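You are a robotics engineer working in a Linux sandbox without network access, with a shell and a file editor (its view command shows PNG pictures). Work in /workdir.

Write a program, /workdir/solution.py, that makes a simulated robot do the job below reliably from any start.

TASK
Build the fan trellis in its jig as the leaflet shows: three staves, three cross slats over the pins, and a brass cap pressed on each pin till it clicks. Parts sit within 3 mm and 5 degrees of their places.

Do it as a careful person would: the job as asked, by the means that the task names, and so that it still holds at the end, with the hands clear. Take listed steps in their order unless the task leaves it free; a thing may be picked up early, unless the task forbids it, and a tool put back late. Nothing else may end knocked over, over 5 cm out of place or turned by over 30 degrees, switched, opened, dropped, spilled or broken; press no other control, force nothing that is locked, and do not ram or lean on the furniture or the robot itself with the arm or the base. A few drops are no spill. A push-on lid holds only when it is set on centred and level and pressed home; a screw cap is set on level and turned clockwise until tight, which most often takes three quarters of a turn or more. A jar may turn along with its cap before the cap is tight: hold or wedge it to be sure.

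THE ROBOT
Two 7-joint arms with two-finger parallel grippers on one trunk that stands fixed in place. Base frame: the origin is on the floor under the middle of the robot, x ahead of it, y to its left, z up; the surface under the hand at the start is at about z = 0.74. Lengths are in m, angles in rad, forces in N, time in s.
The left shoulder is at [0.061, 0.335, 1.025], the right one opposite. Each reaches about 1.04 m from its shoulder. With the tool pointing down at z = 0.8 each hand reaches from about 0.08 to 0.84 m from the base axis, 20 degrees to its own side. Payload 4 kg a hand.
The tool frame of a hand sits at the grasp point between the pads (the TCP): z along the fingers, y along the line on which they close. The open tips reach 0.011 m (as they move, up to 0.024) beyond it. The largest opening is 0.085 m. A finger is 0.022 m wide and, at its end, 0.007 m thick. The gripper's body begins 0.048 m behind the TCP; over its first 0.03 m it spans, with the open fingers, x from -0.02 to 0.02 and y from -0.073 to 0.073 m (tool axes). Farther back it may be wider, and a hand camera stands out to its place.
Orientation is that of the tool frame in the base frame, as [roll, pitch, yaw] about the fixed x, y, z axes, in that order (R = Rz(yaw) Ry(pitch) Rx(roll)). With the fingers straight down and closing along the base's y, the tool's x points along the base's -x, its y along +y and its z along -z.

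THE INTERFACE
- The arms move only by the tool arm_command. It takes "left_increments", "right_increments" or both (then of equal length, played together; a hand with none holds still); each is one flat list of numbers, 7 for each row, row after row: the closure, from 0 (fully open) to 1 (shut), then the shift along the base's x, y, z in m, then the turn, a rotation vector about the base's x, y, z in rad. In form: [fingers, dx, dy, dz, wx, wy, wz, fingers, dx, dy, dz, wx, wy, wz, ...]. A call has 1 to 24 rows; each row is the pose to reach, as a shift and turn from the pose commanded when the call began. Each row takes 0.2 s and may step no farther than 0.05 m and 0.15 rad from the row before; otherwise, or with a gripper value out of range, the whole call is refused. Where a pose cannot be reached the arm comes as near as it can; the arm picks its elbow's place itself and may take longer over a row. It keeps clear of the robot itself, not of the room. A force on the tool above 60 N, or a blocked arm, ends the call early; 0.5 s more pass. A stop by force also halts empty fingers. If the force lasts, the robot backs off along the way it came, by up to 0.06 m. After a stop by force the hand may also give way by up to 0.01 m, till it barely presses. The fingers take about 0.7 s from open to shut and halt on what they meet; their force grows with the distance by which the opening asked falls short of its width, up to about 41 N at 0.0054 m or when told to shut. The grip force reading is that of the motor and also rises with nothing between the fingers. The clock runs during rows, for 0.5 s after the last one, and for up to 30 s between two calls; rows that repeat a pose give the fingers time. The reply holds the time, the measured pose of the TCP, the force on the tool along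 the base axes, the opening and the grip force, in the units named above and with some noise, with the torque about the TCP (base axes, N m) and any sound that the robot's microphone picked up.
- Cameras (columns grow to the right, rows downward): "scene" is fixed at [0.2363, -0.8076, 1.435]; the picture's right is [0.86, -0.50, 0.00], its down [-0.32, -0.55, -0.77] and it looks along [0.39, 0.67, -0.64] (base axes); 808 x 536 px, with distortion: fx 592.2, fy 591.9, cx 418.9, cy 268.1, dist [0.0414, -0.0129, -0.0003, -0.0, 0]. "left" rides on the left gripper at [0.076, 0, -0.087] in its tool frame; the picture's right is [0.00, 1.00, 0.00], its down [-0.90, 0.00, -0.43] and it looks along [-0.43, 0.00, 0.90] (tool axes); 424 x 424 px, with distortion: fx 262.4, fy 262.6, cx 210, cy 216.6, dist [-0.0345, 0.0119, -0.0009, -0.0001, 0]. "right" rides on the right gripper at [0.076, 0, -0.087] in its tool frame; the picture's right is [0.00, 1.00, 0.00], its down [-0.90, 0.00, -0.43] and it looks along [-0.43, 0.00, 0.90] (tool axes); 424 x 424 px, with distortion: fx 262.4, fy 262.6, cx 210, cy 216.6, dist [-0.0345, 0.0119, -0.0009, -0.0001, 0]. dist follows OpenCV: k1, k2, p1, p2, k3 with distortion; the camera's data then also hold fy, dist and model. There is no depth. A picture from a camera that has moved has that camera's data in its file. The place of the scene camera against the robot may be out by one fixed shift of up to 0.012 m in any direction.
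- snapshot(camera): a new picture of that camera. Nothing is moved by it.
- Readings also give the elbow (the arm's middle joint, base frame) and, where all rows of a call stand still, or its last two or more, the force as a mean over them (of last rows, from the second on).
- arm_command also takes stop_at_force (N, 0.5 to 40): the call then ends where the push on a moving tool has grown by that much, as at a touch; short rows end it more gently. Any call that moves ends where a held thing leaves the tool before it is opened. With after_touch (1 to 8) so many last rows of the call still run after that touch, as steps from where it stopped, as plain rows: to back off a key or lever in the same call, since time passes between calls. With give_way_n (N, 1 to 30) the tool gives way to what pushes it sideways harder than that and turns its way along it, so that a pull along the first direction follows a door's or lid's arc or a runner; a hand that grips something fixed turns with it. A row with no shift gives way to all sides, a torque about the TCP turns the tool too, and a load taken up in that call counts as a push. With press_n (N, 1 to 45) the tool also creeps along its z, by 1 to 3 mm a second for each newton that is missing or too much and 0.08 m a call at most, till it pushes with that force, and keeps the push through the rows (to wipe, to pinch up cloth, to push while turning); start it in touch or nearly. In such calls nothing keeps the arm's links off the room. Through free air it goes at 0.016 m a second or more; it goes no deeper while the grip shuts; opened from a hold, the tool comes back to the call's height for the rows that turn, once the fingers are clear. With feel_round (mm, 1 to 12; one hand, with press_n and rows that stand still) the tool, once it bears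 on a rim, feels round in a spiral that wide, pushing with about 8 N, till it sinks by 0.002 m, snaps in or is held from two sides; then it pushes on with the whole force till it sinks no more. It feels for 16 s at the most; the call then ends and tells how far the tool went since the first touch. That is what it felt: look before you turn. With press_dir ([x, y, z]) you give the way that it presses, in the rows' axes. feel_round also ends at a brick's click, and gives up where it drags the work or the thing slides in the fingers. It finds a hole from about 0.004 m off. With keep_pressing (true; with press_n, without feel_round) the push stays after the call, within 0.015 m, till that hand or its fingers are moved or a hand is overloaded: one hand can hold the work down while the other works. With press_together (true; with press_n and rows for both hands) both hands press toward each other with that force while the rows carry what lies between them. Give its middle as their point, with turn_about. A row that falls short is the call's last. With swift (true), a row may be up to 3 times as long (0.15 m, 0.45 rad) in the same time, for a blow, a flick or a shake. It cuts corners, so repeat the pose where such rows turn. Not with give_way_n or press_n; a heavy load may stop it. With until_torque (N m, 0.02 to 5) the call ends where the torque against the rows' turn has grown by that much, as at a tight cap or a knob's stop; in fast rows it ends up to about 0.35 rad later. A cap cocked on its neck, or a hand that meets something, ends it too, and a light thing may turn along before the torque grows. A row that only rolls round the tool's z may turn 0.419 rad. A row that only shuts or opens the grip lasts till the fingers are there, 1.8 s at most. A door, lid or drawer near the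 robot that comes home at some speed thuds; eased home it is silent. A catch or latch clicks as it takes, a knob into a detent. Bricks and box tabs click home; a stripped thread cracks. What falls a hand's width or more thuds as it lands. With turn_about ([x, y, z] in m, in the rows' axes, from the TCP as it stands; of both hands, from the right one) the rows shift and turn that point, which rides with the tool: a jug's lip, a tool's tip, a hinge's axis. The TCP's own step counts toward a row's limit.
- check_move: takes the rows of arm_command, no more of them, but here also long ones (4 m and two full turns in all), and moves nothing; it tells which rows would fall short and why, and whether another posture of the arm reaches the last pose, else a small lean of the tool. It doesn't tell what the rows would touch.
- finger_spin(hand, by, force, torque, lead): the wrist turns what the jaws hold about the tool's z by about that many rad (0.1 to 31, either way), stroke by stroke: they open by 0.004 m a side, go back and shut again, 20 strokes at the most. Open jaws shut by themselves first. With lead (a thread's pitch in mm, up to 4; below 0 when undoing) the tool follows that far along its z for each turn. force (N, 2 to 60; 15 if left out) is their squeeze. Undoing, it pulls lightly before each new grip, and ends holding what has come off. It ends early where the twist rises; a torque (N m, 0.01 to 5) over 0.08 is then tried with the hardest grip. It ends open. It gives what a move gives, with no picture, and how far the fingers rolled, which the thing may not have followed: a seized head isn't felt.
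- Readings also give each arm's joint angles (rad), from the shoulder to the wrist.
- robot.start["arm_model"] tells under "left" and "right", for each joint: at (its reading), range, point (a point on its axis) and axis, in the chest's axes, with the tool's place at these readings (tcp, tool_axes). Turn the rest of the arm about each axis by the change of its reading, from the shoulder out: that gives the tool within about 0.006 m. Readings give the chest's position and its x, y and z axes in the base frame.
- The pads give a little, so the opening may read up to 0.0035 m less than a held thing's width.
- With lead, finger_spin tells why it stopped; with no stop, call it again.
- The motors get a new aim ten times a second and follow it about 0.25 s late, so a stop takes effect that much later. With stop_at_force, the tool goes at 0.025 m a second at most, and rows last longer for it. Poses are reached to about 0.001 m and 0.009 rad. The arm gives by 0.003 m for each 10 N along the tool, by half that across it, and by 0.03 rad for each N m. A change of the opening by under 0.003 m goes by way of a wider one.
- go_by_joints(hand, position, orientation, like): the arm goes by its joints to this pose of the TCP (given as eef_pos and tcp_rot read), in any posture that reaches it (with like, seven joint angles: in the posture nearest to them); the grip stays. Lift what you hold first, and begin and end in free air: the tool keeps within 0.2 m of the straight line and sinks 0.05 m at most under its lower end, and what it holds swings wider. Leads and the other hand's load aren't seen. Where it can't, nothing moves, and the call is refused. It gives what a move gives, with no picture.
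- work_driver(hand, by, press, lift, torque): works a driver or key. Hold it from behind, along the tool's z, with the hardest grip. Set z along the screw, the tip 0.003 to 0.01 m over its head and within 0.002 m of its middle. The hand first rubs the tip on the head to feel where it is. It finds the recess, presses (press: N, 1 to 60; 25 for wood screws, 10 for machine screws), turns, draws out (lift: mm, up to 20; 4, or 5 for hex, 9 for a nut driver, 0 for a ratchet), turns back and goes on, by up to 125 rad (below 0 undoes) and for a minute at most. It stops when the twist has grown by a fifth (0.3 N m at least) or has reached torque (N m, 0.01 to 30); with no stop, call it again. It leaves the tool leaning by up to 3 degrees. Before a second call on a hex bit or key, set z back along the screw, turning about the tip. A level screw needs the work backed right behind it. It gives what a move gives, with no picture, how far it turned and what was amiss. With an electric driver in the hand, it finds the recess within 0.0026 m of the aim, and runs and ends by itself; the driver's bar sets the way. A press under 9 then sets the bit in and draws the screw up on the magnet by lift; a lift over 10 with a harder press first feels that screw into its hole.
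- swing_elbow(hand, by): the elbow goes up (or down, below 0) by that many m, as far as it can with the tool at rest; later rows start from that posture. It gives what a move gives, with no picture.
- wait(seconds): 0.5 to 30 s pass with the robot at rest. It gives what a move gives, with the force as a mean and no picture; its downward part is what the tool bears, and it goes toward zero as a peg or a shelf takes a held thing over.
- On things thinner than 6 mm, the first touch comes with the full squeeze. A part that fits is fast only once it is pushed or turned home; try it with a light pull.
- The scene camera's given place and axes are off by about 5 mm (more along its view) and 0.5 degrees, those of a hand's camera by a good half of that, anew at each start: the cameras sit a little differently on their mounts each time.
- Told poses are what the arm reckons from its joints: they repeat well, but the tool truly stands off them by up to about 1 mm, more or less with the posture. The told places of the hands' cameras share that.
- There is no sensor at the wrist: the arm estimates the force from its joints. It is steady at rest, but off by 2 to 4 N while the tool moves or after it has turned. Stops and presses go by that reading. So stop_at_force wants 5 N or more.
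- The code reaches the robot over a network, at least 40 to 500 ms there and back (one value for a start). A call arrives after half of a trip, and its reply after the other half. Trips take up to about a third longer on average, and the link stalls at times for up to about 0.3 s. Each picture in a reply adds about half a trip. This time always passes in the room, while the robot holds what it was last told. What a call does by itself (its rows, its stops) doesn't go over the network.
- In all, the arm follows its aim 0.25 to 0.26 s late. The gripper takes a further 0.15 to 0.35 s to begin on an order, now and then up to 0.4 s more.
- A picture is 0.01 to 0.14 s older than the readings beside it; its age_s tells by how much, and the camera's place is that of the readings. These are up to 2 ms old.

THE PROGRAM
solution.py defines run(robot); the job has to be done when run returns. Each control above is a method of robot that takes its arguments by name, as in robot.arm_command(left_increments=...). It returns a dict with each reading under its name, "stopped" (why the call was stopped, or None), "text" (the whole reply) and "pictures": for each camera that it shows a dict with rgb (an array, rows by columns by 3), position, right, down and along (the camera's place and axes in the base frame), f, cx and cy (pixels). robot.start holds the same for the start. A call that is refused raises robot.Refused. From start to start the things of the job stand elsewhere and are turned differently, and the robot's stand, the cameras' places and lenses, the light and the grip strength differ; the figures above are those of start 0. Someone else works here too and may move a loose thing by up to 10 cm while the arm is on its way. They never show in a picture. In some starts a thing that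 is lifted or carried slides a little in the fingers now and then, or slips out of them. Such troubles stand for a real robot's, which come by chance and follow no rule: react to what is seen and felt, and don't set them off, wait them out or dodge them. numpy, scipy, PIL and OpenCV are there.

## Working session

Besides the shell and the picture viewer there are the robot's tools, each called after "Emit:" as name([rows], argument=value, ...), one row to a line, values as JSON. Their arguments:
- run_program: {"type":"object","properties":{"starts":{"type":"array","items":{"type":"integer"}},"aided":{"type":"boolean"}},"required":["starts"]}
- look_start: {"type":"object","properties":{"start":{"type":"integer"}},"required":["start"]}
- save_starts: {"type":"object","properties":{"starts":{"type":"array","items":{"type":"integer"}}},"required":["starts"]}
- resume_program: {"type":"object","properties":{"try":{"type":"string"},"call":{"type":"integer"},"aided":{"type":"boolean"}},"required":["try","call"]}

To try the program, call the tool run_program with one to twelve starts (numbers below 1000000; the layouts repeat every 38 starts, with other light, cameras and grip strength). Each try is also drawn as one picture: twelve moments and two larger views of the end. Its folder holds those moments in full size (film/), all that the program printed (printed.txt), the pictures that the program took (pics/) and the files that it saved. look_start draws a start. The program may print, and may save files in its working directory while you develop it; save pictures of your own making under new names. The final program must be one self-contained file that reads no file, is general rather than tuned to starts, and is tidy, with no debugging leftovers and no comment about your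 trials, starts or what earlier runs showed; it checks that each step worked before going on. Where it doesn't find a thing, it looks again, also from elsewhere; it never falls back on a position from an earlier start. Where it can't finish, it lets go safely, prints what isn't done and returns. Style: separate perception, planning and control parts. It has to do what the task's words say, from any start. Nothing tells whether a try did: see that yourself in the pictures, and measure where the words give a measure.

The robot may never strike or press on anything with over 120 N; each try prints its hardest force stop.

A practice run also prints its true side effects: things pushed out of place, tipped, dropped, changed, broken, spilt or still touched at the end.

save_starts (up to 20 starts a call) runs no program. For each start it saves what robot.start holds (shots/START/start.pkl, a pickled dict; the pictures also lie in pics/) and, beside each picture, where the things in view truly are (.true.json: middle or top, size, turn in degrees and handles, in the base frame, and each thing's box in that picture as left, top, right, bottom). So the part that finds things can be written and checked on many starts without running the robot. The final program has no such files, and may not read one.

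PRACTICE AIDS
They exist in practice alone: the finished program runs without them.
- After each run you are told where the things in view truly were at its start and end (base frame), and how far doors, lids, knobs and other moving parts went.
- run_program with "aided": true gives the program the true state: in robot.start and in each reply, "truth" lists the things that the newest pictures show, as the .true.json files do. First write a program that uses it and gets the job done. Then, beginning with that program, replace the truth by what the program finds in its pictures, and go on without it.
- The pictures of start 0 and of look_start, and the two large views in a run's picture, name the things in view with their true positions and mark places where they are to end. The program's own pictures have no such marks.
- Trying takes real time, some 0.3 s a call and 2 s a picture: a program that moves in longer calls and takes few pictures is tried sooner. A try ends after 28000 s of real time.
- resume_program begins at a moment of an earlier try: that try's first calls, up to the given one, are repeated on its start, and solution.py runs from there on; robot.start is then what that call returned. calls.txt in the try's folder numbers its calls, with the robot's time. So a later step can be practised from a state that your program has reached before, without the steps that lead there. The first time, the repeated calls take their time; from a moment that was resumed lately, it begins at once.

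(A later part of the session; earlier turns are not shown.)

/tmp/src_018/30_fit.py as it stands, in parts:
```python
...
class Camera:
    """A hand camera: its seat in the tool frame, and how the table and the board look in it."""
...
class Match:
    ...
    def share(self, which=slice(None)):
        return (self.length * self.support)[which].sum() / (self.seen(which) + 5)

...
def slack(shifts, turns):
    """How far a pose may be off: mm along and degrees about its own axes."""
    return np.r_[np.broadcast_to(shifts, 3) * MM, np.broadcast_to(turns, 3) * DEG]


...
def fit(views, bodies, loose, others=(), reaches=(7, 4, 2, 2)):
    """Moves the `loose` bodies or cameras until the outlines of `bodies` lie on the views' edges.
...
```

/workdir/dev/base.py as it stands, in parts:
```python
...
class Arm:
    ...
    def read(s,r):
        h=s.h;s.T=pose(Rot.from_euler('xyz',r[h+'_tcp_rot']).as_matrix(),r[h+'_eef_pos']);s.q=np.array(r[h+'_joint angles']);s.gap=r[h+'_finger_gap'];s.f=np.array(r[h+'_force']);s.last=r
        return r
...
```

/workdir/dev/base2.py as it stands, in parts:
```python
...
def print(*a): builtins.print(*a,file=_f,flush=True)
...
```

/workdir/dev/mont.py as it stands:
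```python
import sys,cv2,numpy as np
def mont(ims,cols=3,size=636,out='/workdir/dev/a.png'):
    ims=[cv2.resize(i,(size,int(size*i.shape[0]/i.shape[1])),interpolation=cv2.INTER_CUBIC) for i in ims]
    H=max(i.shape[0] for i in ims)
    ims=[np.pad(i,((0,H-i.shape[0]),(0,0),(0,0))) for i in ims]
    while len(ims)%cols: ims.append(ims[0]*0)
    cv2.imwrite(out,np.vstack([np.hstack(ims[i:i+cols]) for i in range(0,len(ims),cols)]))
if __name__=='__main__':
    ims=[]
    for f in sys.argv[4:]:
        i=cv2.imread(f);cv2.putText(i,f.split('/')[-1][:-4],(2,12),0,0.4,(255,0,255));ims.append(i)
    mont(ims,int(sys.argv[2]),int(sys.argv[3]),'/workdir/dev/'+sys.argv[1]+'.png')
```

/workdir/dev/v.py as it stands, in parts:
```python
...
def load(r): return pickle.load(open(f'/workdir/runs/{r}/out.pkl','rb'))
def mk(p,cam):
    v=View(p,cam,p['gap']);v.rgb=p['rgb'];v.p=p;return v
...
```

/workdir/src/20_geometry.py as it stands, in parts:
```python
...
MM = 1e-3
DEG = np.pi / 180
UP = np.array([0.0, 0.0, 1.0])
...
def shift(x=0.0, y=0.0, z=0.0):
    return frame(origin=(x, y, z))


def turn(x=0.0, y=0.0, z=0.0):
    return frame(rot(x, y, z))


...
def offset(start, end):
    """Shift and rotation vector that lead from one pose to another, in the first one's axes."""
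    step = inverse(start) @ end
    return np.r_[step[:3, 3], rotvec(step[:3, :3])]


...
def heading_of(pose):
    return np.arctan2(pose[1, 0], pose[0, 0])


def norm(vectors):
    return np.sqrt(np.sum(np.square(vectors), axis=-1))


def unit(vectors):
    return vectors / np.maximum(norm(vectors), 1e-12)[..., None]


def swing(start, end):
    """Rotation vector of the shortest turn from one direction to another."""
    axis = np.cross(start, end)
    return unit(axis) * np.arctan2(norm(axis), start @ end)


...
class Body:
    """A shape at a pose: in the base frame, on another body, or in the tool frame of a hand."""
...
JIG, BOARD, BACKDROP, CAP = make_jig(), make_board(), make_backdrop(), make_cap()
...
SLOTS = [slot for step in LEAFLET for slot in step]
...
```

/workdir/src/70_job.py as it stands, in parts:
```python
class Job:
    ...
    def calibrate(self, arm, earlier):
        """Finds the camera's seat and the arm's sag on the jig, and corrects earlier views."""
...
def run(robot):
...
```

```bash
cd /workdir; ls runs/040_start224/pics | tail -7; cat runs/040_start224/pics/$(ls runs/040_start224/pics | grep json | tail -1); echo; cat dev/v.py; sed -n '/^class Camera/,/^class Match/p' src/30_fit.py | head -120; sed -n '/^def slack/,$p' src/30_fit.py
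```

```text
427_right.png
445_right.json
445_right.png
447_right.json
447_right.png
450_right.json
450_right.png
{"position": [0.4042, -0.1555, 1.0838], "right": [0.1262, -0.9921, -0.0014], "down": [-0.9878, -0.1258, 0.0925], "along": [-0.0919, -0.0103, -0.9957], "f": 262.4, "cx": 210.0, "cy": 216.6, "fy": 262.6, "dist": [-0.0345, 0.0119, -0.0009, -0.0001, 0], "model": "radial", "age_s": 0.023}
import os;os.environ['OPENBLAS_NUM_THREADS']='1'
import sys,glob,pickle,time;sys.path.insert(0,'/workdir/dev')
from mont import mont
for _f in sorted(glob.glob('/workdir/src/*.py')): exec(compile(open(_f).read(),_f,'exec'))
np.set_printoptions(precision=2,suppress=True,linewidth=200,legacy="1.25")
def load(r): return pickle.load(open(f'/workdir/runs/{r}/out.pkl','rb'))
def mk(p,cam):
    v=View(p,cam,p['gap']);v.rgb=p['rgb'];v.p=p;return v
def draw(v,bodies,others=(),k=3,mask=True,crop=None):
    im=cv2.resize(np.ascontiguousarray(v.rgb[...,::-1]),None,fx=k,fy=k,interpolation=cv2.INTER_CUBIC)
    if mask:
        cs,_=cv2.findContours(cv2.resize((~v.open_area()).astype(np.uint8),None,fx=k,fy=k),cv2.RETR_LIST,cv2.CHAIN_APPROX_NONE);cv2.drawContours(im,cs,-1,(255,128,0),1)
    if bodies:
        o=Outline(v,list(bodies),others)
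        for u in (v.project(o.points())+.5)*k-.5: cv2.circle(im,tuple(int(round(x)) for x in u),1,(255,0,255),-1)
    if crop is not None:
        u=(v.project(np.array(crop[0]))+.5)*k;im=cv2.getRectSubPix(im,(crop[1]*k,)*2,tuple(float(x) for x in np.clip(u,0,423*k)))
    return im
def tune(P,score,steps=(1.0,0.5,0.3),keys=None):
    for st in steps:
        for k in keys or list(P):
            x0=P[k];f=lambda x:score({**P,k:x})
            xs=[x0-st,x0,x0+st];ys=[f(x) for x in xs]
            for _ in range(4):
                if ys[0]>ys[1] and ys[0]>ys[2]: xs=[xs[0]-st]+xs[:2];ys=[f(xs[0])]+ys[:2]
                elif ys[2]>ys[1]: xs=xs[1:]+[xs[2]+st];ys=ys[1:]+[f(xs[2])]
            d=ys[0]-2*ys[1]+ys[2]
            P[k]=round(float(xs[1]+(np.clip(0.5*(ys[0]-ys[2])/d,-1,1)*st if d<0 else 0)),2)
        print(st,score(P),P,flush=True)
from wrap import calls
def rundir(s): return sorted(glob.glob(f'/workdir/runs/*_start{s}'))[-1] if isinstance(s,int) else '/workdir/runs/'+s
def allviews(s,cams=None):
    C=calls(rundir(s)+'/calls.pkl');cams=cams or {h:Camera(h) for h in ('left','right')};V=[]
    for n,(name,kw,r) in enumerate(C):
        if name=='snapshot':
            h=kw['camera'];p=r['pictures'][h];p['gap']=last[h+'_finger_gap'];v=mk(p,cams[h]);v.n=n;v.truth=r.get('truth');V.append(v)
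        elif isinstance(r,dict): last=r
    return V,C[0][2].get('truth')
def cmp(b,T):
    k=b.shape.name.split()[0];c=[t for t in T if k in t['name']]
    if not c: return f' {k}?'
    t=min(c,key=lambda t:norm(b.place[:2]-t['centre'][:2]));e=norm(b.place[:2]-t['centre'][:2])*1e3
    a=(heading_of(b.pose)/DEG-t['yaw']+180)%360-180
    if k in('short','medium','long','board'):a=a%180-90
    if k=='cap':return f' c{e:.0f}' if e<8 else f' c!{b.place}'
    return f' {k[:2]}{e:.0f}'+(f'/{a:.0f}!' if abs(a)>2 else '')
S6=[40, 42, 45, 46, 55, 58, 59, 60, 64, 68, 72, 74]
def setup(s):
    _,cams,b,j=[d for d in pickle.load(open('/workdir/dev/cal6.pkl','rb')) if d[0]==s][0]
    A,T=allviews(f'006_start{s}')
    for v in A:v.camera.local=cams[v.camera.hand]
    L=[v for v in A if v.camera.hand=='left'];R=[v for v in A if v.camera.hand=='right']
    return L,R,T,Body(BOARD,b),Body(JIG,j)
def trace(*a):pass
from wrap import fmt
SH={s.name:s for s in (CAP,JIG,BOARD,*STAVES,*SLATS)}
def runs(pat):return [os.path.basename(os.path.dirname(p)) for q in pat.split() for p in sorted(glob.glob(f'/workdir/runs/{q}/eps.pkl'))]
def episodes(run,names,sel=lambda n,a:True):
    """yields (call number, make) ; make() gives a fresh (bench, args, truth)"""
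    C=calls(rundir(run)+'/calls.pkl')
    for name,n,st,args in calls(rundir(run)+'/eps.pkl'):
        if name not in names.split() or not sel(n,args):continue
        def make(st=st,args=args):
            B=Bench();cams={};T=[]
            if st['board'] is not None:B.board=Body(BOARD,st['board'])
            if st['jig'] is not None:B.jig=Body(JIG,st['jig'])
            B.built={Slot(SH[s[1]],s[2],s[3]):Body(SH[s[1]],l,B.jig) for s,l in st['built']};B.loose=[Body(SH[s],p) for s,p in st['loose']]
            def up(x):
                if isinstance(x,list):return [up(y) for y in x]
                if not isinstance(x,tuple):return x
                if x[0]=='slot':return Slot(SH[x[1]],x[2],x[3])
                if x[0]=='body':return B.loose[x[4]] if x[4] is not None else Body(SH[x[1]],x[2],hand=x[3])
                c=cams.setdefault(x[2],Camera(x[2]));c.local,c.references=x[3],x[4];r=C[x[1]][2]
                v=View(r['pictures'][x[2]],c,x[6]);v.told=v.local=x[5];v.n=x[1];v.rgb=r['pictures'][x[2]]['rgb'];v.truth=r.get('truth') or []
                T[:]=v.truth+[t for t in T if t not in v.truth];return v
            return B,up(args),T
        yield n,make
class Camera:
    """A hand camera: its seat in the tool frame, and how the table and the board look in it."""

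    def __init__(self, hand):
        self.hand, self.local, self.references = hand, CAMERA_MOUNT, None


class View:
    """One picture of a hand camera, in colour channels that depend little on the light."""

    def __init__(self, picture, camera, gap, sag=0.0):
        self.camera, self.gap = camera, round(gap, 4)
        told = frame_of([picture["right"], picture["down"], picture["along"]], picture["position"])
        self.told = self.local = shift(z=-sag) @ told @ inverse(CAMERA_MOUNT)
        self.focal = np.array([picture["f"], picture.get("fy", picture["f"])])
        self.centre = np.array([picture["cx"], picture["cy"]])
        self.distortion = picture.get("dist", np.zeros(5))
        rgb = cv2.GaussianBlur(np.asarray(picture["rgb"], np.float32), (0, 0), 0.7)
        r, g, b = cv2.split(np.log(rgb + 12))
        self.colours = cv2.merge([r - g - 0.25 * (g - b), g - b, g, rgb.mean(2) / 128])
        self.size = np.array(r.shape[::-1])
        self._open_area = (None, None)

    @property
    def eye(self):
        return self.local @ self.camera.local

    def pose_of(self, body):
        return self.local @ body.pose if body.hand else body.pose

    def pixels(self, points):
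        """Pixels of points in the camera's frame."""
        flat = points[..., :2] / np.maximum(points[..., 2:], 1e-3)
        x, y = np.clip(flat[..., 0], -1.5, 1.5), np.clip(flat[..., 1], -1.5, 1.5)
        k1, k2, p1, p2, k3 = self.distortion
        r2 = np.minimum(x * x + y * y, 1.6)
        radial = 1 + r2 * (k1 + r2 * (k2 + r2 * k3))
        skew = np.stack([2 * p1 * x * y + p2 * (r2 + 2 * x * x), p1 * (r2 + 2 * y * y) + 2 * p2 * x * y], -1)
        return (flat * radial[..., None] + skew) * self.focal + self.centre

    def project(self, points):
        return self.pixels(carry(inverse(self.eye), points))

    def open_area(self):
        """Mask of the pixels that the gripper leaves free."""
        if self._open_area[0] is not self.camera.local:
            covered = np.zeros(self.size[::-1], np.uint8)
            for index, solid in enumerate(make_gripper(round(self.gap, 3)).solids):
                corners = self.pixels(carry(inverse(self.camera.local), solid.points))
                hull = cv2.convexHull(corners.round().astype(np.int32))
                cv2.fillConvexPoly(covered, hull, 1)
                cv2.polylines(covered, [hull], True, 1, 2 if index < 2 else 6)
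            self._open_area = (self.camera.local, covered == 0)
        return self._open_area[1]

    def inside(self, pixels):
        return np.all((pixels > 4) & (pixels < self.size - 5), axis=-1)

    def shows(self, pixels):
        index = np.clip(pixels, 0, self.size - 1).round().astype(int)
        return self.inside(pixels) & self.open_area()[index[..., 1], index[..., 0]]

    def sample(self, pixels):
        """Colours at a two-dimensional array of pixels."""
        return cv2.remap(self.colours, pixels.astype(np.float32), None, cv2.INTER_LINEAR,
                         borderMode=cv2.BORDER_REPLICATE)


class Outline:
    """The stretches of some bodies' outlines that one view should show."""

    def __init__(self, view, bodies, others):
        self.view, self.bodies = view, bodies
        to_camera = inverse(view.eye)
        columns = zip(*(self._edges(number, to_camera) for number in range(len(bodies))))
        body, local, point, side, span, material, solid, inner, foot = (np.concatenate(c) for c in columns)

        # An edge is of use if nothing hides either side and something else lies behind it.
        depth = np.tile(norm(point), 2)
        margin = side * (1.6 * point[:, 2:] / view.focal[0])
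        rays = unit(np.vstack([point + margin, point - margin]))
        outer = np.arange(len(rays)) < len(point)
        bodies_twice, solids_twice, materials_twice = (np.tile(a, 2) for a in (body, solid, material))
        hidden, alike, backed = np.zeros((3, len(rays)), bool)
        for number, other in enumerate(bodies + [b for b in others if b not in bodies]):
            back = inverse(to_camera @ view.pose_of(other))
            turned = rays @ back[:3, :3].T
            for index, piece in enumerate(other.shape.solids):
                entry = piece.entry(back[:3, 3], turned)
                entry[(bodies_twice == number) & (solids_twice == index)] = np.inf
                hidden |= entry < depth - 2.5 * MM
                alike |= (entry < np.inf) & (materials_twice == piece.material)
                backed |= (entry < np.inf) & (bodies_twice != number)
        # Against the wooden table, pine does not show, and of redwood only the upper edges do.
        on_table = ~backed[outer]
        faint = on_table & ((material == PINE) | (material == REDWOOD) & foot)
        keep = ~hidden[outer] & ~hidden[~outer] & np.where(inner, on_table, ~alike[outer] & ~faint)

        self.body, self.local, self.material = body[keep], local[keep], np.where(inner, CREASE, material)[keep]
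        pixel = view.pixels(point[keep])
        along = view.pixels(point[keep] + span[keep]) - pixel
        across = unit(along[:, ::-1] * (1, -1))
        outward = view.pixels(point[keep] + margin[keep]) - pixel
        self.normal = across * np.sign(np.sum(across * outward, 1))[:, None]
        self.length = np.minimum(norm(along), 4.0)
        self.edge = self.strength = None

    def _edges(self, number, to_camera):
        """A body's samples in the picture: on its silhouette, and on a stave's inner edges."""
        body = self.bodies[number]
        shape, pose = body.shape, to_camera @ self.view.pose_of(body)
        sight = shape.samples - inverse(pose)[:3, 3]
        facing_a, facing_b = (np.sum(sight * faces, 1) < 0 for faces in (shape.faces_a, shape.faces_b))
        inner = facing_a & facing_b & (shape.materials == REDWOOD)
        index = np.flatnonzero((facing_a != facing_b) | inner)
        pixel = self.view.pixels(carry(pose, shape.samples[index]))
        index = index[self.view.inside(pixel) if shape.name == "gripper" else self.view.shows(pixel)]
        side = unit(np.cross(shape.spans[index], sight[index]))
        side *= np.sign(np.sum(side * shape.outward[index], 1))[:, None]
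        foot = shape.outward[index] @ self.view.pose_of(body)[2, :3] < -0.5
def slack(shifts, turns):
    """How far a pose may be off: mm along and degrees about its own axes."""
    return np.r_[np.broadcast_to(shifts, 3) * MM, np.broadcast_to(turns, 3) * DEG]


TOLD_POSE_SLACK = slack(0.25, 0.07)
BLOOM_SLACK = 0.4
EDGE_NOISE = 1.5


def fit(views, bodies, loose, others=(), reaches=(7, 4, 2, 2)):
    """Moves the `loose` bodies or cameras until the outlines of `bodies` lie on the views' edges.

    `loose` maps each to its expected pose and its slack. The told tool poses give a little too,
    and each material may look a little wider or narrower than it is. `others` only hide things.
    """
    loose = {**loose, **{view: (view.told, TOLD_POSE_SLACK) for view in views}}
    column = {item: 6 * number for number, item in enumerate(loose)}
    count = 6 * len(loose)
    stiffness = np.concatenate([s for _, s in loose.values()] + [np.full(len(EDGE_FALL), BLOOM_SLACK)]) ** -2.0
    bloom = np.zeros(len(EDGE_FALL))

    def derivatives(outline, points, gradient):
        view, rows = outline.view, np.zeros((len(points), len(stiffness)))
        moment = np.cross(points, gradient)

        def add(item, pose, which, sign):
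            if item in column and which.any():
                x, y, z = pose[:3, 3]
                about = moment[which] + gradient[which] @ np.array([[0, -z, y], [z, 0, -x], [-y, x, 0]])
                rows[which, column[item]:column[item] + 6] = sign * np.hstack(
                    [gradient[which] @ pose[:3, :3], about @ pose[:3, :3]])

        for number, body in enumerate(bodies):
            add(body, view.pose_of(body), outline.body == number, 1)
        for parent in {body.parent for body in bodies} - {None}:
            add(parent, view.pose_of(parent), np.array([b.parent is parent for b in bodies])[outline.body], 1)
        add(view, view.local, np.array([not b.hand for b in bodies])[outline.body], -1)
        add(view.camera, view.eye, outline.body >= 0, -1)
        rows[np.arange(len(points)), count + outline.material] = 1
        return rows

    for reach in reaches:
        outlines = outlines_in(views, bodies, others)
        for outline in outlines:
            outline.search(reach)
        for tolerance in (reach / 2, reach / 3):
            drift = np.concatenate([offset(expected, item.local) for item, (expected, _) in loose.items()] + [bloom])
            matrix, pull = np.diag(stiffness), stiffness * drift
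            for outline in outlines:
                points, miss, gradient = outline.misfit()
                miss = miss + bloom[outline.material]
                weight = outline.length * outline.strength / (1 + (miss / tolerance) ** 2) / EDGE_NOISE ** 2
                rows = derivatives(outline, points, gradient)
                weighted = rows.T * (weight * (2 / reach) ** 2)
                matrix += weighted @ rows
                pull += weighted @ miss
            step = -np.linalg.solve(matrix, pull)
            bloom += step[count:]
            for item, start in column.items():
                item.local = nudged(item.local, step[start:start + 6])

    tables = [(np.zeros(0, int), np.zeros(0, int), np.zeros(0, bool), np.zeros((0, 3)), np.zeros(0), np.zeros(0))]
    for o in outlines:
        miss = o.misfit()[1] + bloom[o.material]
        support = o.strength * np.exp(-(miss / 1.2) ** 2)
        tables.append((o.body, o.material, np.full(len(miss), o.view is views[-1]), o.local, o.length, support))
    for view in views:
        view.local = view.told
    return Match(bodies, *(np.concatenate(c) for c in zip(*tables)))
```

```bash
cd /workdir; cat > dev/meas_pic.py <<'EOF'
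# each part against the jig, fitted in the last three pictures of a clean run. rows: run x y z yaw nx ny
exec(open('/workdir/dev/v.py').read())
import json
for line in sys.stdin:
    run,*v=line.split();v=np.array(v,float)
    P=sorted(glob.glob(f'/workdir/runs/{run}/pics/*.png'),key=lambda p:int(p.split('/')[-1].split('_')[0]))[-3:]
    cam=Camera(P[-1].split('_')[-1][:-4]);V=[]
    for p in P:
        d=json.load(open(p[:-3]+'json'));d['rgb']=cv2.imread(p)[...,::-1];d['gap']=0.0853;V.append(mk(d,cam))
    jig=Body(JIG,shift(*v[:3]*MM)@turn(*swing(UP,unit(np.r_[v[4:6],1])))@turn(z=v[3]*DEG)@shift(z=2.5*MM))
    parts=[Body(s.shape,s.local,jig) for s in SLOTS]
    calibrate(V)
    fit(V,[jig]+parts,{jig:(jig.local,slack(3,1)),cam:(cam.local,slack(2,0.4))},(),(7,5,4,2,2))
    m=fit(V,[jig]+parts,{jig:(jig.local,slack(3,1)),cam:(cam.local,slack(1,0.2)),**{p:(p.local,slack((4,4,0.01),(0.01,0.01,0.01 if p.shape is CAP else 2))) for p in parts}},(),(4,3,2,2,2))
    E=np.array([offset(s.local,p.local)/slack(1,1) for s,p in zip(SLOTS,parts)])
    print(run,'fit %.2f yaw %.1f worst %.1f mm %.1f deg'%(m.share(),heading_of(jig.pose)/DEG,norm(E[:,:3]).max(),abs(E[:,5]).max()),np.round(norm(E[:,:3]),1),'slat along',np.round(E[3:6,0],1))
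EOF
python dev/meas_pic.py <<'EOF'
040_start223 625 40 759 -90 0 0
040_start224 473 -148 757 0 -0.048 0
040_start225 561 27 759 31 0 0
040_start226 535 -15 758 14 -0.043 0
040_start227 698 107 759 -96 0 0
040_start228 587 -61 759 81 0 0
040_start229 633 58 759 -84 0 0
040_start230 579 111 759 6 0 0
040_start231 482 47 758 143 -0.04 0
040_start232 591 30 759 -34 0 0
040_start233 581 29 759 -170 0 0
040_start234 602 -9 759 116 0 0
EOF
```

```text
040_start223 fit 0.81 yaw -89.9 worst 1.0 mm 0.2 deg [0.5 0.8 0.1 0.7 0.7 0.2 0.4 0.2 0.9 0.6 1.  0.8] slat along [-0.4 -0.3  0.1]
040_start224 fit 0.86 yaw 0.2 worst 1.7 mm 0.1 deg [0.2 0.9 1.  1.2 1.2 1.7 1.2 1.  0.8 0.9 0.8 0.9] slat along [0.5 0.8 1.5]
040_start225 fit 0.85 yaw 31.1 worst 1.3 mm 0.3 deg [0.6 0.7 0.4 1.1 0.1 1.3 0.1 0.2 0.6 0.4 0.3 0.3] slat along [-0.5  0.1 -0.5]
040_start226 fit 0.83 yaw 13.8 worst 1.5 mm 0.3 deg [0.2 0.4 1.4 1.2 1.1 1.1 1.5 0.8 0.7 1.  0.7 0.5] slat along [ 0.2 -0.  -0.7]
040_start227 fit 0.82 yaw -96.3 worst 1.3 mm 0.3 deg [0.4 0.5 0.  0.4 0.4 1.3 0.4 0.7 0.6 0.2 0.6 1. ] slat along [-0.3  0.2 -0.4]
040_start228 fit 0.78 yaw 80.5 worst 1.4 mm 0.2 deg [0.7 0.6 0.7 0.3 0.8 0.7 0.7 0.7 1.1 0.3 0.9 1.4] slat along [ 0.2 -0.4 -0. ]
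040_start229 fit 0.83 yaw -83.8 worst 1.1 mm 0.6 deg [0.3 0.4 0.4 0.5 0.8 1.1 0.6 0.3 0.9 0.6 0.9 0.9] slat along [0.2 0.8 1.1]
040_start230 fit 0.79 yaw 5.6 worst 1.1 mm 0.3 deg [0.7 1.  1.1 0.4 0.6 0.6 0.2 0.3 0.5 0.5 0.5 0.9] slat along [-0.2 -0.6 -0.4]
040_start231 fit 0.79 yaw 143.3 worst 1.2 mm 0.4 deg [0.2 0.9 0.8 0.6 0.5 0.6 0.2 0.5 0.5 1.1 0.8 1.2] slat along [0.2 0.4 0.1]
040_start232 fit 0.79 yaw -34.2 worst 1.3 mm 0.2 deg [1.2 0.2 1.1 1.3 1.3 1.3 0.5 0.2 0.9 0.3 0.6 0.6] slat along [ 0.6  0.3 -0.4]
040_start233 fit 0.83 yaw -169.8 worst 1.3 mm 0.4 deg [0.5 1.3 0.5 0.5 0.5 0.5 0.5 0.6 0.7 0.3 0.7 0.8] slat along [ 0.5  0.1 -0. ]
040_start234 fit 0.82 yaw 116.1 worst 1.2 mm 0.7 deg [0.5 0.2 0.4 0.5 0.3 1.2 0.9 0.9 0.9 0.6 0.6 1. ] slat along [-0.3 -0.3 -1. ]
```

Emit:
run_program(starts=[235,236,237,238,239,240,242,243,244,245,246,259])

```text
start 235: the program ran to its end; ended at 835 s after 430 calls; force stops 0; side effects: none; picture: runs/041_start235/film.png
truly, at the start (base frame, m): white trellis jig middle [0.537, 0.098, 0.759], turned -4.0 degrees; pinned stave middle [0.761, 0.093, 0.764], turned -90.0 degrees; pinned stave middle [0.632, 0.464, 0.764], turned -21.0 degrees; notched stave middle [0.649, 0.345, 0.757], turned -13.0 degrees; short cross slat middle [0.703, -0.19, 0.761], turned -90.0 degrees; medium cross slat middle [0.703, -0.245, 0.761], turned -90.0 degrees; long cross slat middle [0.703, -0.3, 0.761], turned -90.0 degrees; brass dome cap middle [0.461, -0.158, 0.747], turned -90.0 degrees; brass dome cap middle [0.562, -0.169, 0.756], turned -52.0 degrees; brass dome cap middle [0.519, -0.32, 0.756], turned -69.0 degrees; brass dome cap middle [0.673, -0.397, 0.747], turned -10.0 degrees; brass dome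 cap middle [0.478, -0.304, 0.747], turned -83.0 degrees; brass dome cap middle [0.615, -0.42, 0.747], turned 52.0 degrees; trellis kit board middle [0.66, 0.04, 0.748], turned -90.0 degrees
truly, at the end (base frame, m): white trellis jig middle [0.537, 0.098, 0.759], turned -4.0 degrees; pinned stave middle [0.539, 0.155, 0.776], turned 10.0 degrees; pinned stave middle [0.531, 0.043, 0.776], turned -18.0 degrees; notched stave middle [0.54, 0.099, 0.769], turned -4.0 degrees; short cross slat middle [0.497, 0.101, 0.777], turned -4.0 degrees; medium cross slat middle [0.574, 0.096, 0.777], turned 176.0 degrees; long cross slat middle [0.652, 0.09, 0.777], turned 176.0 degrees; brass dome cap middle [0.493, 0.055, 0.789], turned -105.0 degrees; brass dome cap middle [0.499, 0.148, 0.789], turned -15.0 degrees; brass dome cap middle [0.578, 0.162, 0.789], turned -87.0 degrees; brass dome cap middle [0.645, 0.006, 0.789], turned 133.0 degrees; brass dome cap middle [0.569, 0.03, 0.789], turned -48.0 degrees; brass dome cap middle [0.657, 0.176, 0.789], turned 57.0 degrees; trellis kit board middle [0.66, 0.04, 0.748], turned -90.0 degrees
The trellis is built, and all six caps have clicked home.

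start 236: the program ran to its end; ended at 743 s after 396 calls; force stops 0; side effects: none; picture: runs/041_start236/film.png
truly, at the start (base frame, m): white trellis jig middle [0.525, -0.034, 0.759], turned -1.0 degrees; pinned stave middle [0.549, 0.463, 0.755], turned 9.0 degrees; pinned stave middle [0.66, 0.335, 0.764], turned 0.0 degrees; notched stave middle [0.66, 0.275, 0.757], turned 0.0 degrees; short cross slat middle [0.702, -0.24, 0.761], turned -90.0 degrees; medium cross slat middle [0.702, -0.295, 0.761], turned -90.0 degrees; long cross slat middle [0.702, -0.35, 0.761], turned -90.0 degrees; brass dome cap middle [0.652, -0.499, 0.747], turned 176.0 degrees; brass dome cap middle [0.789, -0.075, 0.756], turned 161.0 degrees; brass dome cap middle [0.773, -0.384, 0.756], turned -49.0 degrees; brass dome cap middle [0.596, -0.243, 0.756], turned 40.0 degrees; brass dome cap middle [0.544, -0.317, 0.756], turned -141.0 degrees; brass dome cap middle [0.615, -0.493, 0.747], turned 13.0 degrees; trellis kit board middle [0.66, -0.01, 0.748], turned -90.0 degrees
truly, at the end (base frame, m): white trellis jig middle [0.526, -0.033, 0.759], turned -1.0 degrees; pinned stave middle [0.523, -0.089, 0.776], turned -15.0 degrees; pinned stave middle [0.524, 0.023, 0.776], turned 13.0 degrees; notched stave middle [0.528, -0.033, 0.769], turned -1.0 degrees; short cross slat middle [0.485, -0.032, 0.777], turned -1.0 degrees; medium cross slat middle [0.563, -0.033, 0.777], turned -1.0 degrees; long cross slat middle [0.64, -0.034, 0.777], turned -1.0 degrees; brass dome cap middle [0.639, -0.12, 0.789], turned -135.0 degrees; brass dome cap middle [0.563, 0.032, 0.789], turned 158.0 degrees; brass dome cap middle [0.561, -0.1, 0.789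], turned -35.0 degrees; brass dome cap middle [0.485, 0.014, 0.789], turned 49.0 degrees; brass dome cap middle [0.484, -0.079, 0.789], turned -108.0 degrees; brass dome cap middle [0.641, 0.051, 0.789], turned 69.0 degrees; trellis kit board middle [0.66, -0.01, 0.748], turned -90.0 degrees
The trellis is built, and all six caps have clicked home.

start 237: the program ran to its end; ended at 797 s after 457 calls; force stops 0; side effects: none; picture: runs/041_start237/film.png
truly, at the start (base frame, m): white trellis jig middle [0.625, 0.04, 0.759], turned -90.0 degrees; pinned stave middle [0.635, 0.264, 0.764], turned 10.0 degrees; pinned stave middle [0.65, 0.455, 0.764], turned -10.0 degrees; notched stave middle [0.66, 0.325, 0.757], turned 0.0 degrees; short cross slat middle [0.703, -0.19, 0.761], turned -90.0 degrees; medium cross slat middle [0.703, -0.245, 0.761], turned -90.0 degrees; long cross slat middle [0.703, -0.3, 0.761], turned -90.0 degrees; brass dome cap middle [0.64, -0.351, 0.756], turned 3.0 degrees; brass dome cap middle [0.527, -0.3, 0.756], turned 19.0 degrees; brass dome cap middle [0.451, -0.271, 0.747], turned 97.0 degrees; brass dome cap middle [0.801, -0.156, 0.756], turned 40.0 degrees; brass dome cap middle [0.572, -0.233, 0.756], turned -96.0 degrees; brass dome cap middle [0.483, -0.21, 0.747], turned 107.0 degrees; trellis kit board middle [0.66, 0.04, 0.748], turned -90.0 degrees
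truly, at the end (base frame, m): white trellis jig middle [0.625, 0.04, 0.759], turned -90.0 degrees; pinned stave middle [0.682, 0.043, 0.776], turned -76.0 degrees; pinned stave middle [0.569, 0.043, 0.776], turned -104.0 degrees; notched stave middle [0.626, 0.039, 0.769], turned -90.0 degrees; short cross slat middle [0.626, 0.082, 0.777], turned -90.0 degrees; medium cross slat middle [0.625, 0.005, 0.777], turned -90.0 degrees; long cross slat middle [0.626, -0.073, 0.777], turned -89.0 degrees; brass dome cap middle [0.711, -0.073, 0.789], turned 32.0 degrees; brass dome cap middle [0.691, 0.005, 0.789], turned -22.0 degrees; brass dome cap middle [0.54, -0.074, 0.789], turned 115.0 degrees; brass dome cap middle [0.672, 0.082, 0.789], turned 66.0 degrees; brass dome cap middle [0.56, 0.004, 0.789], turned -79.0 degrees; brass dome cap middle [0.579, 0.082, 0.789], turned 170.0 degrees; trellis kit board middle [0.66, 0.04, 0.748], turned -90.0 degrees
right cap of the long slat: the cap is not where it was
The trellis is built, and all six caps have clicked home.

start 238: the program ran to its end; ended at 716 s after 430 calls; force stops 0; side effects: none; picture: runs/041_start238/film.png
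truly, at the start (base frame, m): white trellis jig middle [0.675, 0.09, 0.759], turned -90.0 degrees; pinned stave middle [0.71, 0.315, 0.764], turned 0.0 degrees; pinned stave middle [0.71, 0.435, 0.764], turned 0.0 degrees; notched stave middle [0.71, 0.375, 0.757], turned 0.0 degrees; short cross slat middle [0.753, -0.14, 0.761], turned -90.0 degrees; medium cross slat middle [0.753, -0.195, 0.761], turned -90.0 degrees; long cross slat middle [0.753, -0.25, 0.761], turned -90.0 degrees; brass dome cap middle [0.499, -0.093, 0.747], turned 175.0 degrees; brass dome cap middle [0.842, 0.084, 0.756], turned -94.0 degrees; brass dome cap middle [0.809, -0.106, 0.756], turned -41.0 degrees; brass dome cap middle [0.524, 0.079, 0.747], turned 90.0 degrees; brass dome cap middle [0.762, -0.284, 0.756], turned 134.0 degrees; brass dome cap middle [0.686, -0.361, 0.747], turned 115.0 degrees; trellis kit board middle [0.71, 0.09, 0.748], turned -90.0 degrees
truly, at the end (base frame, m): white trellis jig middle [0.675, 0.09, 0.759], turned -90.0 degrees; pinned stave middle [0.732, 0.093, 0.776], turned -76.0 degrees; pinned stave middle [0.619, 0.093, 0.776], turned -104.0 degrees; notched stave middle [0.676, 0.089, 0.769], turned -90.0 degrees; short cross slat middle [0.675, 0.133, 0.777], turned -90.0 degrees; medium cross slat middle [0.675, 0.055, 0.777], turned -90.0 degrees; long cross slat middle [0.675, -0.023, 0.777], turned -90.0 degrees; brass dome cap middle [0.609, 0.054, 0.789], turned 172.0 degrees; brass dome cap middle [0.722, 0.132, 0.789], turned -54.0 degrees; brass dome cap middle [0.741, 0.054, 0.789], turned -54.0 degrees; brass dome cap middle [0.629, 0.132, 0.789], turned 82.0 degrees; brass dome cap middle [0.59, -0.023, 0.789], turned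 176.0 degrees; brass dome cap middle [0.761, -0.023, 0.789], turned 84.0 degrees; trellis kit board middle [0.71, 0.09, 0.748], turned -90.0 degrees
The trellis is built, and all six caps have clicked home.

start 239: the program ran to its end; ended at 694 s after 386 calls; force stops 0; side effects: none; picture: runs/041_start239/film.png
truly, at the start (base frame, m): white trellis jig middle [0.625, 0.04, 0.759], turned -90.0 degrees; pinned stave middle [0.66, 0.265, 0.764], turned 0.0 degrees; pinned stave middle [0.687, 0.342, 0.764], turned 169.0 degrees; notched stave middle [0.628, 0.435, 0.757], turned 178.0 degrees; short cross slat middle [0.703, -0.19, 0.761], turned -90.0 degrees; medium cross slat middle [0.703, -0.245, 0.761], turned -90.0 degrees; long cross slat middle [0.703, -0.3, 0.761], turned -90.0 degrees; brass dome cap middle [0.769, -0.08, 0.756], turned -158.0 degrees; brass dome cap middle [0.451, -0.233, 0.747], turned 129.0 degrees; brass dome cap middle [0.572, -0.156, 0.756], turned 52.0 degrees; brass dome cap middle [0.422, -0.344, 0.747], turned 37.0 degrees; brass dome cap middle [0.612, -0.394, 0.747], turned 71.0 degrees; brass dome cap middle [0.554, -0.398, 0.747], turned 138.0 degrees; trellis kit board middle [0.66, 0.04, 0.748], turned -90.0 degrees
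truly, at the end (base frame, m): white trellis jig middle [0.625, 0.041, 0.759], turned -90.0 degrees; pinned stave middle [0.682, 0.044, 0.776], turned -76.0 degrees; pinned stave middle [0.569, 0.044, 0.776], turned -104.0 degrees; notched stave middle [0.625, 0.039, 0.769], turned -90.0 degrees; short cross slat middle [0.626, 0.083, 0.777], turned -90.0 degrees; medium cross slat middle [0.626, 0.005, 0.777], turned -90.0 degrees; long cross slat middle [0.626, -0.072, 0.777], turned -90.0 degrees; brass dome cap middle [0.672, 0.083, 0.789], turned -117.0 degrees; brass dome cap middle [0.56, 0.005, 0.789], turned 139.0 degrees; brass dome cap middle [0.579, 0.083, 0.789], turned 30.0 degrees; brass dome cap middle [0.54, -0.073, 0.789], turned 67.0 degrees; brass dome cap middle [0.692, 0.005, 0.789], turned 1.0 degrees; brass dome cap middle [0.711, -0.073, 0.789], turned -116.0 degrees; trellis kit board middle [0.66, 0.04, 0.748], turned -90.0 degrees
The trellis is built, and all six caps have clicked home.

start 240: the program ran to its end; ended at 871 s after 440 calls; force stops 0; side effects: none; picture: runs/041_start240/film.png
truly, at the start (base frame, m): white trellis jig middle [0.566, 0.1, 0.759], turned 19.0 degrees; pinned stave middle [0.71, 0.315, 0.764], turned 0.0 degrees; pinned stave middle [0.71, 0.435, 0.764], turned 0.0 degrees; notched stave middle [0.605, 0.371, 0.757], turned 10.0 degrees; short cross slat middle [0.753, -0.14, 0.761], turned -90.0 degrees; medium cross slat middle [0.753, -0.195, 0.761], turned -90.0 degrees; long cross slat middle [0.753, -0.25, 0.761], turned -90.0 degrees; brass dome cap middle [0.552, -0.202, 0.756], turned -161.0 degrees; brass dome cap middle [0.532, -0.266, 0.747], turned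 -102.0 degrees; brass dome cap middle [0.675, -0.348, 0.747], turned -4.0 degrees; brass dome cap middle [0.819, -0.29, 0.756], turned -28.0 degrees; brass dome cap middle [0.824, -0.042, 0.756], turned 55.0 degrees; brass dome cap middle [0.582, -0.107, 0.756], turned -105.0 degrees; trellis kit board middle [0.71, 0.09, 0.748], turned -90.0 degrees
truly, at the end (base frame, m): white trellis jig middle [0.567, 0.101, 0.759], turned 19.0 degrees; pinned stave middle [0.546, 0.153, 0.776], turned 33.0 degrees; pinned stave middle [0.583, 0.047, 0.776], turned 5.0 degrees; notched stave middle [0.569, 0.102, 0.769], turned 19.0 degrees; short cross slat middle [0.528, 0.087, 0.777], turned -161.0 degrees; medium cross slat middle [0.601, 0.113, 0.777], turned 19.0 degrees; long cross slat middle [0.674, 0.137, 0.777], turned -161.0 degrees; brass dome cap middle [0.543, 0.043, 0.789], turned -123.0 degrees; brass dome cap middle [0.623, 0.05, 0.789], turned 152.0 degrees; brass dome cap middle [0.703, 0.057, 0.789], turned 116.0 degrees; brass dome cap middle [0.647, 0.218, 0.789], turned 9.0 degrees; brass dome cap middle [0.58, 0.175, 0.789], turned 102.0 degrees; brass dome cap middle [0.513, 0.131, 0.789], turned -88.0 degrees; trellis kit board middle [0.71, 0.09, 0.748], turned -90.0 degrees
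The trellis is built, and all six caps have clicked home.

start 242: the program ran to its end; ended at 775 s after 422 calls; force stops 0; side effects: none; picture: runs/041_start242/film.png
truly, at the start (base frame, m): white trellis jig middle [0.653, -0.055, 0.759], turned -90.0 degrees; pinned stave middle [0.71, 0.165, 0.764], turned 0.0 degrees; pinned stave middle [0.764, 0.267, 0.764], turned 1.0 degrees; notched stave middle [0.655, 0.316, 0.757], turned -6.0 degrees; short cross slat middle [0.753, -0.29, 0.761], turned -90.0 degrees; medium cross slat middle [0.753, -0.345, 0.761], turned -90.0 degrees; long cross slat middle [0.753, -0.4, 0.761], turned -90.0 degrees; brass dome cap middle [0.488, -0.368, 0.747], turned -127.0 degrees; brass dome cap middle [0.632, -0.297, 0.756], turned 120.0 degrees; brass dome cap middle [0.818, -0.153, 0.756], turned 58.0 degrees; brass dome cap middle [0.44, -0.324, 0.747], turned 118.0 degrees; brass dome cap middle [0.674, -0.518, 0.747], turned 4.0 degrees; brass dome cap middle [0.6, -0.489, 0.747], turned -86.0 degrees; trellis kit board middle [0.71, -0.06, 0.748], turned -90.0 degrees
truly, at the end (base frame, m): white trellis jig middle [0.653, -0.055, 0.759], turned -90.0 degrees; pinned stave middle [0.71, -0.052, 0.776], turned -76.0 degrees; pinned stave middle [0.597, -0.053, 0.776], turned -103.0 degrees; notched stave middle [0.654, -0.056, 0.769], turned -90.0 degrees; short cross slat middle [0.653, -0.014, 0.777], turned -90.0 degrees; medium cross slat middle [0.654, -0.091, 0.777], turned -90.0 degrees; long cross slat middle [0.655, -0.169, 0.777], turned -90.0 degrees; brass dome cap middle [0.72, -0.091, 0.789], turned 178.0 degrees; brass dome cap middle [0.7, -0.014, 0.789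], turned 132.0 degrees; brass dome cap middle [0.606, -0.014, 0.789], turned 60.0 degrees; brass dome cap middle [0.588, -0.092, 0.789], turned 147.0 degrees; brass dome cap middle [0.74, -0.168, 0.789], turned 16.0 degrees; brass dome cap middle [0.569, -0.169, 0.789], turned 83.0 degrees; trellis kit board middle [0.71, -0.06, 0.748], turned -90.0 degrees
The trellis is built, and all six caps have clicked home.

start 243: the program ran to its end; ended at 776 s after 399 calls; force stops 0; side effects: none; picture: runs/041_start243/film.png
truly, at the start (base frame, m): white trellis jig middle [0.555, -0.002, 0.759], turned -2.0 degrees; pinned stave middle [0.504, 0.184, 0.764], turned -9.0 degrees; pinned stave middle [0.705, 0.393, 0.764], turned -1.0 degrees; notched stave middle [0.66, 0.275, 0.757], turned 0.0 degrees; short cross slat middle [0.703, -0.24, 0.761], turned -90.0 degrees; medium cross slat middle [0.703, -0.295, 0.761], turned -90.0 degrees; long cross slat middle [0.703, -0.35, 0.761], turned -90.0 degrees; brass dome cap middle [0.398, -0.168, 0.747], turned 13.0 degrees; brass dome cap middle [0.461, -0.268, 0.747], turned 79.0 degrees; brass dome cap middle [0.696, -0.178, 0.756], turned 177.0 degrees; brass dome cap middle [0.561, -0.272, 0.756], turned -5.0 degrees; brass dome cap middle [0.785, -0.203, 0.756], turned -148.0 degrees; brass dome cap middle [0.637, -0.195, 0.756], turned -20.0 degrees; trellis kit board middle [0.66, -0.01, 0.748], turned -90.0 degrees
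truly, at the end (base frame, m): white trellis jig middle [0.556, -0.002, 0.759], turned -2.0 degrees; pinned stave middle [0.556, 0.055, 0.776], turned 12.0 degrees; pinned stave middle [0.552, -0.058, 0.776], turned -16.0 degrees; notched stave middle [0.558, -0.002, 0.769], turned -2.0 degrees; short cross slat middle [0.516, 0.0, 0.777], turned -2.0 degrees; medium cross slat middle [0.593, -0.003, 0.777], turned -2.0 degrees; long cross slat middle [0.671, -0.005, 0.777], turned -2.0 degrees; brass dome cap middle [0.514, -0.047, 0.789], turned 41.0 degrees; brass dome cap middle [0.673, 0.08, 0.789], turned 123.0 degrees; brass dome cap middle [0.591, -0.069, 0.789], turned -168.0 degrees; brass dome cap middle [0.668, -0.09, 0.789], turned 19.0 degrees; brass dome cap middle [0.595, 0.063, 0.789], turned -121.0 degrees; brass dome cap middle [0.517, 0.047, 0.789], turned 11.0 degrees; trellis kit board middle [0.66, -0.01, 0.748], turned -90.0 degrees
The trellis is built, and all six caps have clicked home.

start 244: the program ran to its end; ended at 753 s after 400 calls; force stops 0; side effects: none; picture: runs/041_start244/film.png
truly, at the start (base frame, m): white trellis jig middle [0.625, 0.09, 0.759], turned -90.0 degrees; pinned stave middle [0.66, 0.315, 0.764], turned 0.0 degrees; pinned stave middle [0.677, 0.501, 0.764], turned 32.0 degrees; notched stave middle [0.66, 0.375, 0.757], turned 0.0 degrees; short cross slat middle [0.703, -0.14, 0.761], turned -90.0 degrees; medium cross slat middle [0.703, -0.195, 0.761], turned -90.0 degrees; long cross slat middle [0.703, -0.25, 0.761], turned -90.0 degrees; brass dome cap middle [0.407, -0.026, 0.747], turned -23.0 degrees; brass dome cap middle [0.792, -0.374, 0.747], turned -55.0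 degrees; brass dome cap middle [0.472, -0.028, 0.747], turned -142.0 degrees; brass dome cap middle [0.49, -0.244, 0.747], turned 17.0 degrees; brass dome cap middle [0.748, -0.289, 0.756], turned 57.0 degrees; brass dome cap middle [0.525, -0.178, 0.756], turned 170.0 degrees; trellis kit board middle [0.66, 0.09, 0.748], turned -90.0 degrees
truly, at the end (base frame, m): white trellis jig middle [0.625, 0.09, 0.759], turned -90.0 degrees; pinned stave middle [0.682, 0.093, 0.776], turned -76.0 degrees; pinned stave middle [0.569, 0.093, 0.776], turned -104.0 degrees; notched stave middle [0.626, 0.088, 0.769], turned -90.0 degrees; short cross slat middle [0.625, 0.132, 0.777], turned -90.0 degrees; medium cross slat middle [0.626, 0.055, 0.777], turned -90.0 degrees; long cross slat middle [0.626, -0.024, 0.777], turned -90.0 degrees; brass dome cap middle [0.672, 0.131, 0.789], turned -13.0 degrees; brass dome cap middle [0.711, -0.024, 0.789], turned -40.0 degrees; brass dome cap middle [0.579, 0.131, 0.789], turned -133.0 degrees; brass dome cap middle [0.54, -0.024, 0.789], turned -70.0 degrees; brass dome cap middle [0.692, 0.054, 0.789], turned 15.0 degrees; brass dome cap middle [0.559, 0.054, 0.789], turned -168.0 degrees; trellis kit board middle [0.66, 0.09, 0.748], turned -90.0 degrees
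The trellis is built, and all six caps have clicked home.

start 245: the program ran to its end; ended at 732 s after 416 calls; force stops 0; side effects: none; picture: runs/041_start245/film.png
truly, at the start (base frame, m): white trellis jig middle [0.55, 0.027, 0.759], turned -13.0 degrees; pinned stave middle [0.71, 0.215, 0.764], turned 0.0 degrees; pinned stave middle [0.69, 0.424, 0.763], turned 23.0 degrees; notched stave middle [0.594, 0.303, 0.757], turned 8.0 degrees; short cross slat middle [0.753, -0.24, 0.761], turned -90.0 degrees; medium cross slat middle [0.753, -0.295, 0.761], turned -90.0 degrees; long cross slat middle [0.753, -0.35, 0.761], turned -90.0 degrees; brass dome cap middle [0.829, -0.393, 0.756], turned -110.0 degrees; brass dome cap middle [0.62, -0.442, 0.747], turned 179.0 degrees; brass dome cap middle [0.717, -0.162, 0.756], turned -57.0 degrees; brass dome cap middle [0.71, -0.419, 0.756], turned 133.0 degrees; brass dome cap middle [0.606, -0.388, 0.756], turned 29.0 degrees; brass dome cap middle [0.623, -0.227, 0.756], turned -157.0 degrees
truly, at the end (base frame, m): white trellis jig middle [0.551, 0.028, 0.759], turned -13.0 degrees; pinned stave middle [0.561, 0.083, 0.776], turned 1.0 degrees; pinned stave middle [0.537, -0.027, 0.776], turned -27.0 degrees; notched stave middle [0.553, 0.027, 0.769], turned -13.0 degrees; short cross slat middle [0.512, 0.037, 0.777], turned -13.0 degrees; medium cross slat middle [0.587, 0.021, 0.777], turned -13.0 degrees; long cross slat middle [0.663, 0.002, 0.777], turned -12.0 degrees; brass dome cap middle [0.644, -0.08, 0.789], turned -74.0 degrees; brass dome cap middle [0.681, 0.086, 0.789], turned -135.0 degrees; brass dome cap middle [0.521, 0.082, 0.789], turned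 -41.0 degrees; brass dome cap middle [0.601, 0.084, 0.789], turned 165.0 degrees; brass dome cap middle [0.573, -0.045, 0.789], turned 43.0 degrees; brass dome cap middle [0.501, -0.009, 0.789], turned -120.0 degrees; trellis kit board middle [0.71, -0.01, 0.748], turned -90.0 degrees
The trellis is built, and all six caps have clicked home.

start 246: the program ran to its end; ended at 913 s after 482 calls; force stops 0; side effects: none; picture: runs/041_start246/film.png
truly, at the start (base frame, m): white trellis jig middle [0.665, 0.027, 0.759], turned 87.0 degrees; pinned stave middle [0.71, 0.265, 0.764], turned 0.0 degrees; pinned stave middle [0.71, 0.385, 0.764], turned 0.0 degrees; notched stave middle [0.692, 0.342, 0.757], turned -3.0 degrees; short cross slat middle [0.753, -0.19, 0.761], turned -90.0 degrees; medium cross slat middle [0.753, -0.245, 0.761], turned -90.0 degrees; long cross slat middle [0.753, -0.3, 0.761], turned -90.0 degrees; brass dome cap middle [0.484, -0.277, 0.747], turned -81.0 degrees; brass dome cap middle [0.821, -0.357, 0.756], turned 33.0 degrees; brass dome cap middle [0.659, -0.389, 0.747], turned 86.0 degrees; brass dome cap middle [0.533, -0.221, 0.747], turned -81.0 degrees; brass dome cap middle [0.83, -0.399, 0.747], turned 148.0 degrees; brass dome cap middle [0.617, -0.39, 0.747], turned -128.0 degrees; trellis kit board middle [0.71, 0.04, 0.748], turned -90.0 degrees
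truly, at the end (base frame, m): white trellis jig middle [0.666, 0.028, 0.759], turned 87.0 degrees; pinned stave middle [0.609, 0.028, 0.776], turned 101.0 degrees; pinned stave middle [0.722, 0.022, 0.776], turned 73.0 degrees; notched stave middle [0.666, 0.029, 0.769], turned 87.0 degrees; short cross slat middle [0.664, -0.014, 0.777], turned -93.0 degrees; medium cross slat middle [0.668, 0.064, 0.777], turned -93.0 degrees; long cross slat middle [0.671, 0.142, 0.777], turned -93.0 degrees; brass dome cap middle [0.71, -0.016, 0.789], turned -6.0 degrees; brass dome cap middle [0.734, 0.061, 0.789], turned 76.0 degrees; brass dome cap middle [0.587, 0.146, 0.789], turned 62.0 degrees; brass dome cap middle [0.617, -0.011, 0.789], turned 133.0 degrees; brass dome cap middle [0.757, 0.137, 0.789], turned 148.0 degrees; brass dome cap middle [0.602, 0.068, 0.789], turned -147.0 degrees; trellis kit board middle [0.71, 0.04, 0.748], turned -90.0 degrees
right cap of the long slat: the cap has been moved
The trellis is built, and all six caps have clicked home.

start 259: the program ran to its end; ended at 789 s after 420 calls; force stops 0; side effects: none; picture: runs/041_start259/film.png
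truly, at the start (base frame, m): white trellis jig middle [0.675, 0.09, 0.759], turned -90.0 degrees; pinned stave middle [0.71, 0.315, 0.764], turned 0.0 degrees; pinned stave middle [0.778, 0.425, 0.764], turned -3.0 degrees; notched stave middle [0.71, 0.375, 0.757], turned 0.0 degrees; short cross slat middle [0.753, -0.14, 0.761], turned -90.0 degrees; medium cross slat middle [0.753, -0.195, 0.761], turned -90.0 degrees; long cross slat middle [0.753, -0.25, 0.761], turned -90.0 degrees; brass dome cap middle [0.817, -0.013, 0.756], turned 23.0 degrees; brass dome cap middle [0.529, -0.13, 0.747], turned 44.0 degrees; brass dome cap middle [0.452, -0.046, 0.747], turned 132.0 degrees; brass dome cap middle [0.519, -0.242, 0.747], turned -40.0 degrees; brass dome cap middle [0.585, -0.25, 0.756], turned -120.0 degrees; brass dome cap middle [0.763, -0.314, 0.756], turned 37.0 degrees; trellis kit board middle [0.71, 0.09, 0.748], turned -90.0 degrees
truly, at the end (base frame, m): white trellis jig middle [0.675, 0.09, 0.759], turned -90.0 degrees; pinned stave middle [0.732, 0.092, 0.776], turned -76.0 degrees; pinned stave middle [0.62, 0.093, 0.776], turned -104.0 degrees; notched stave middle [0.676, 0.088, 0.769], turned -90.0 degrees; short cross slat middle [0.675, 0.131, 0.777], turned -91.0 degrees; medium cross slat middle [0.676, 0.053, 0.777], turned -90.0 degrees; long cross slat middle [0.676, -0.024, 0.777], turned -90.0 degrees; brass dome cap middle [0.629, 0.131, 0.789], turned 66.0 degrees; brass dome cap middle [0.61, 0.054, 0.789], turned -101.0 degrees; brass dome cap middle [0.722, 0.131, 0.789], turned 158.0 degrees; brass dome cap middle [0.591, -0.024, 0.789], turned -24.0 degrees; brass dome cap middle [0.742, 0.054, 0.789], turned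 -85.0 degrees; brass dome cap middle [0.761, -0.024, 0.789], turned 52.0 degrees; trellis kit board middle [0.71, 0.09, 0.748], turned -90.0 degrees
The trellis is built, and all six caps have clicked home.
```

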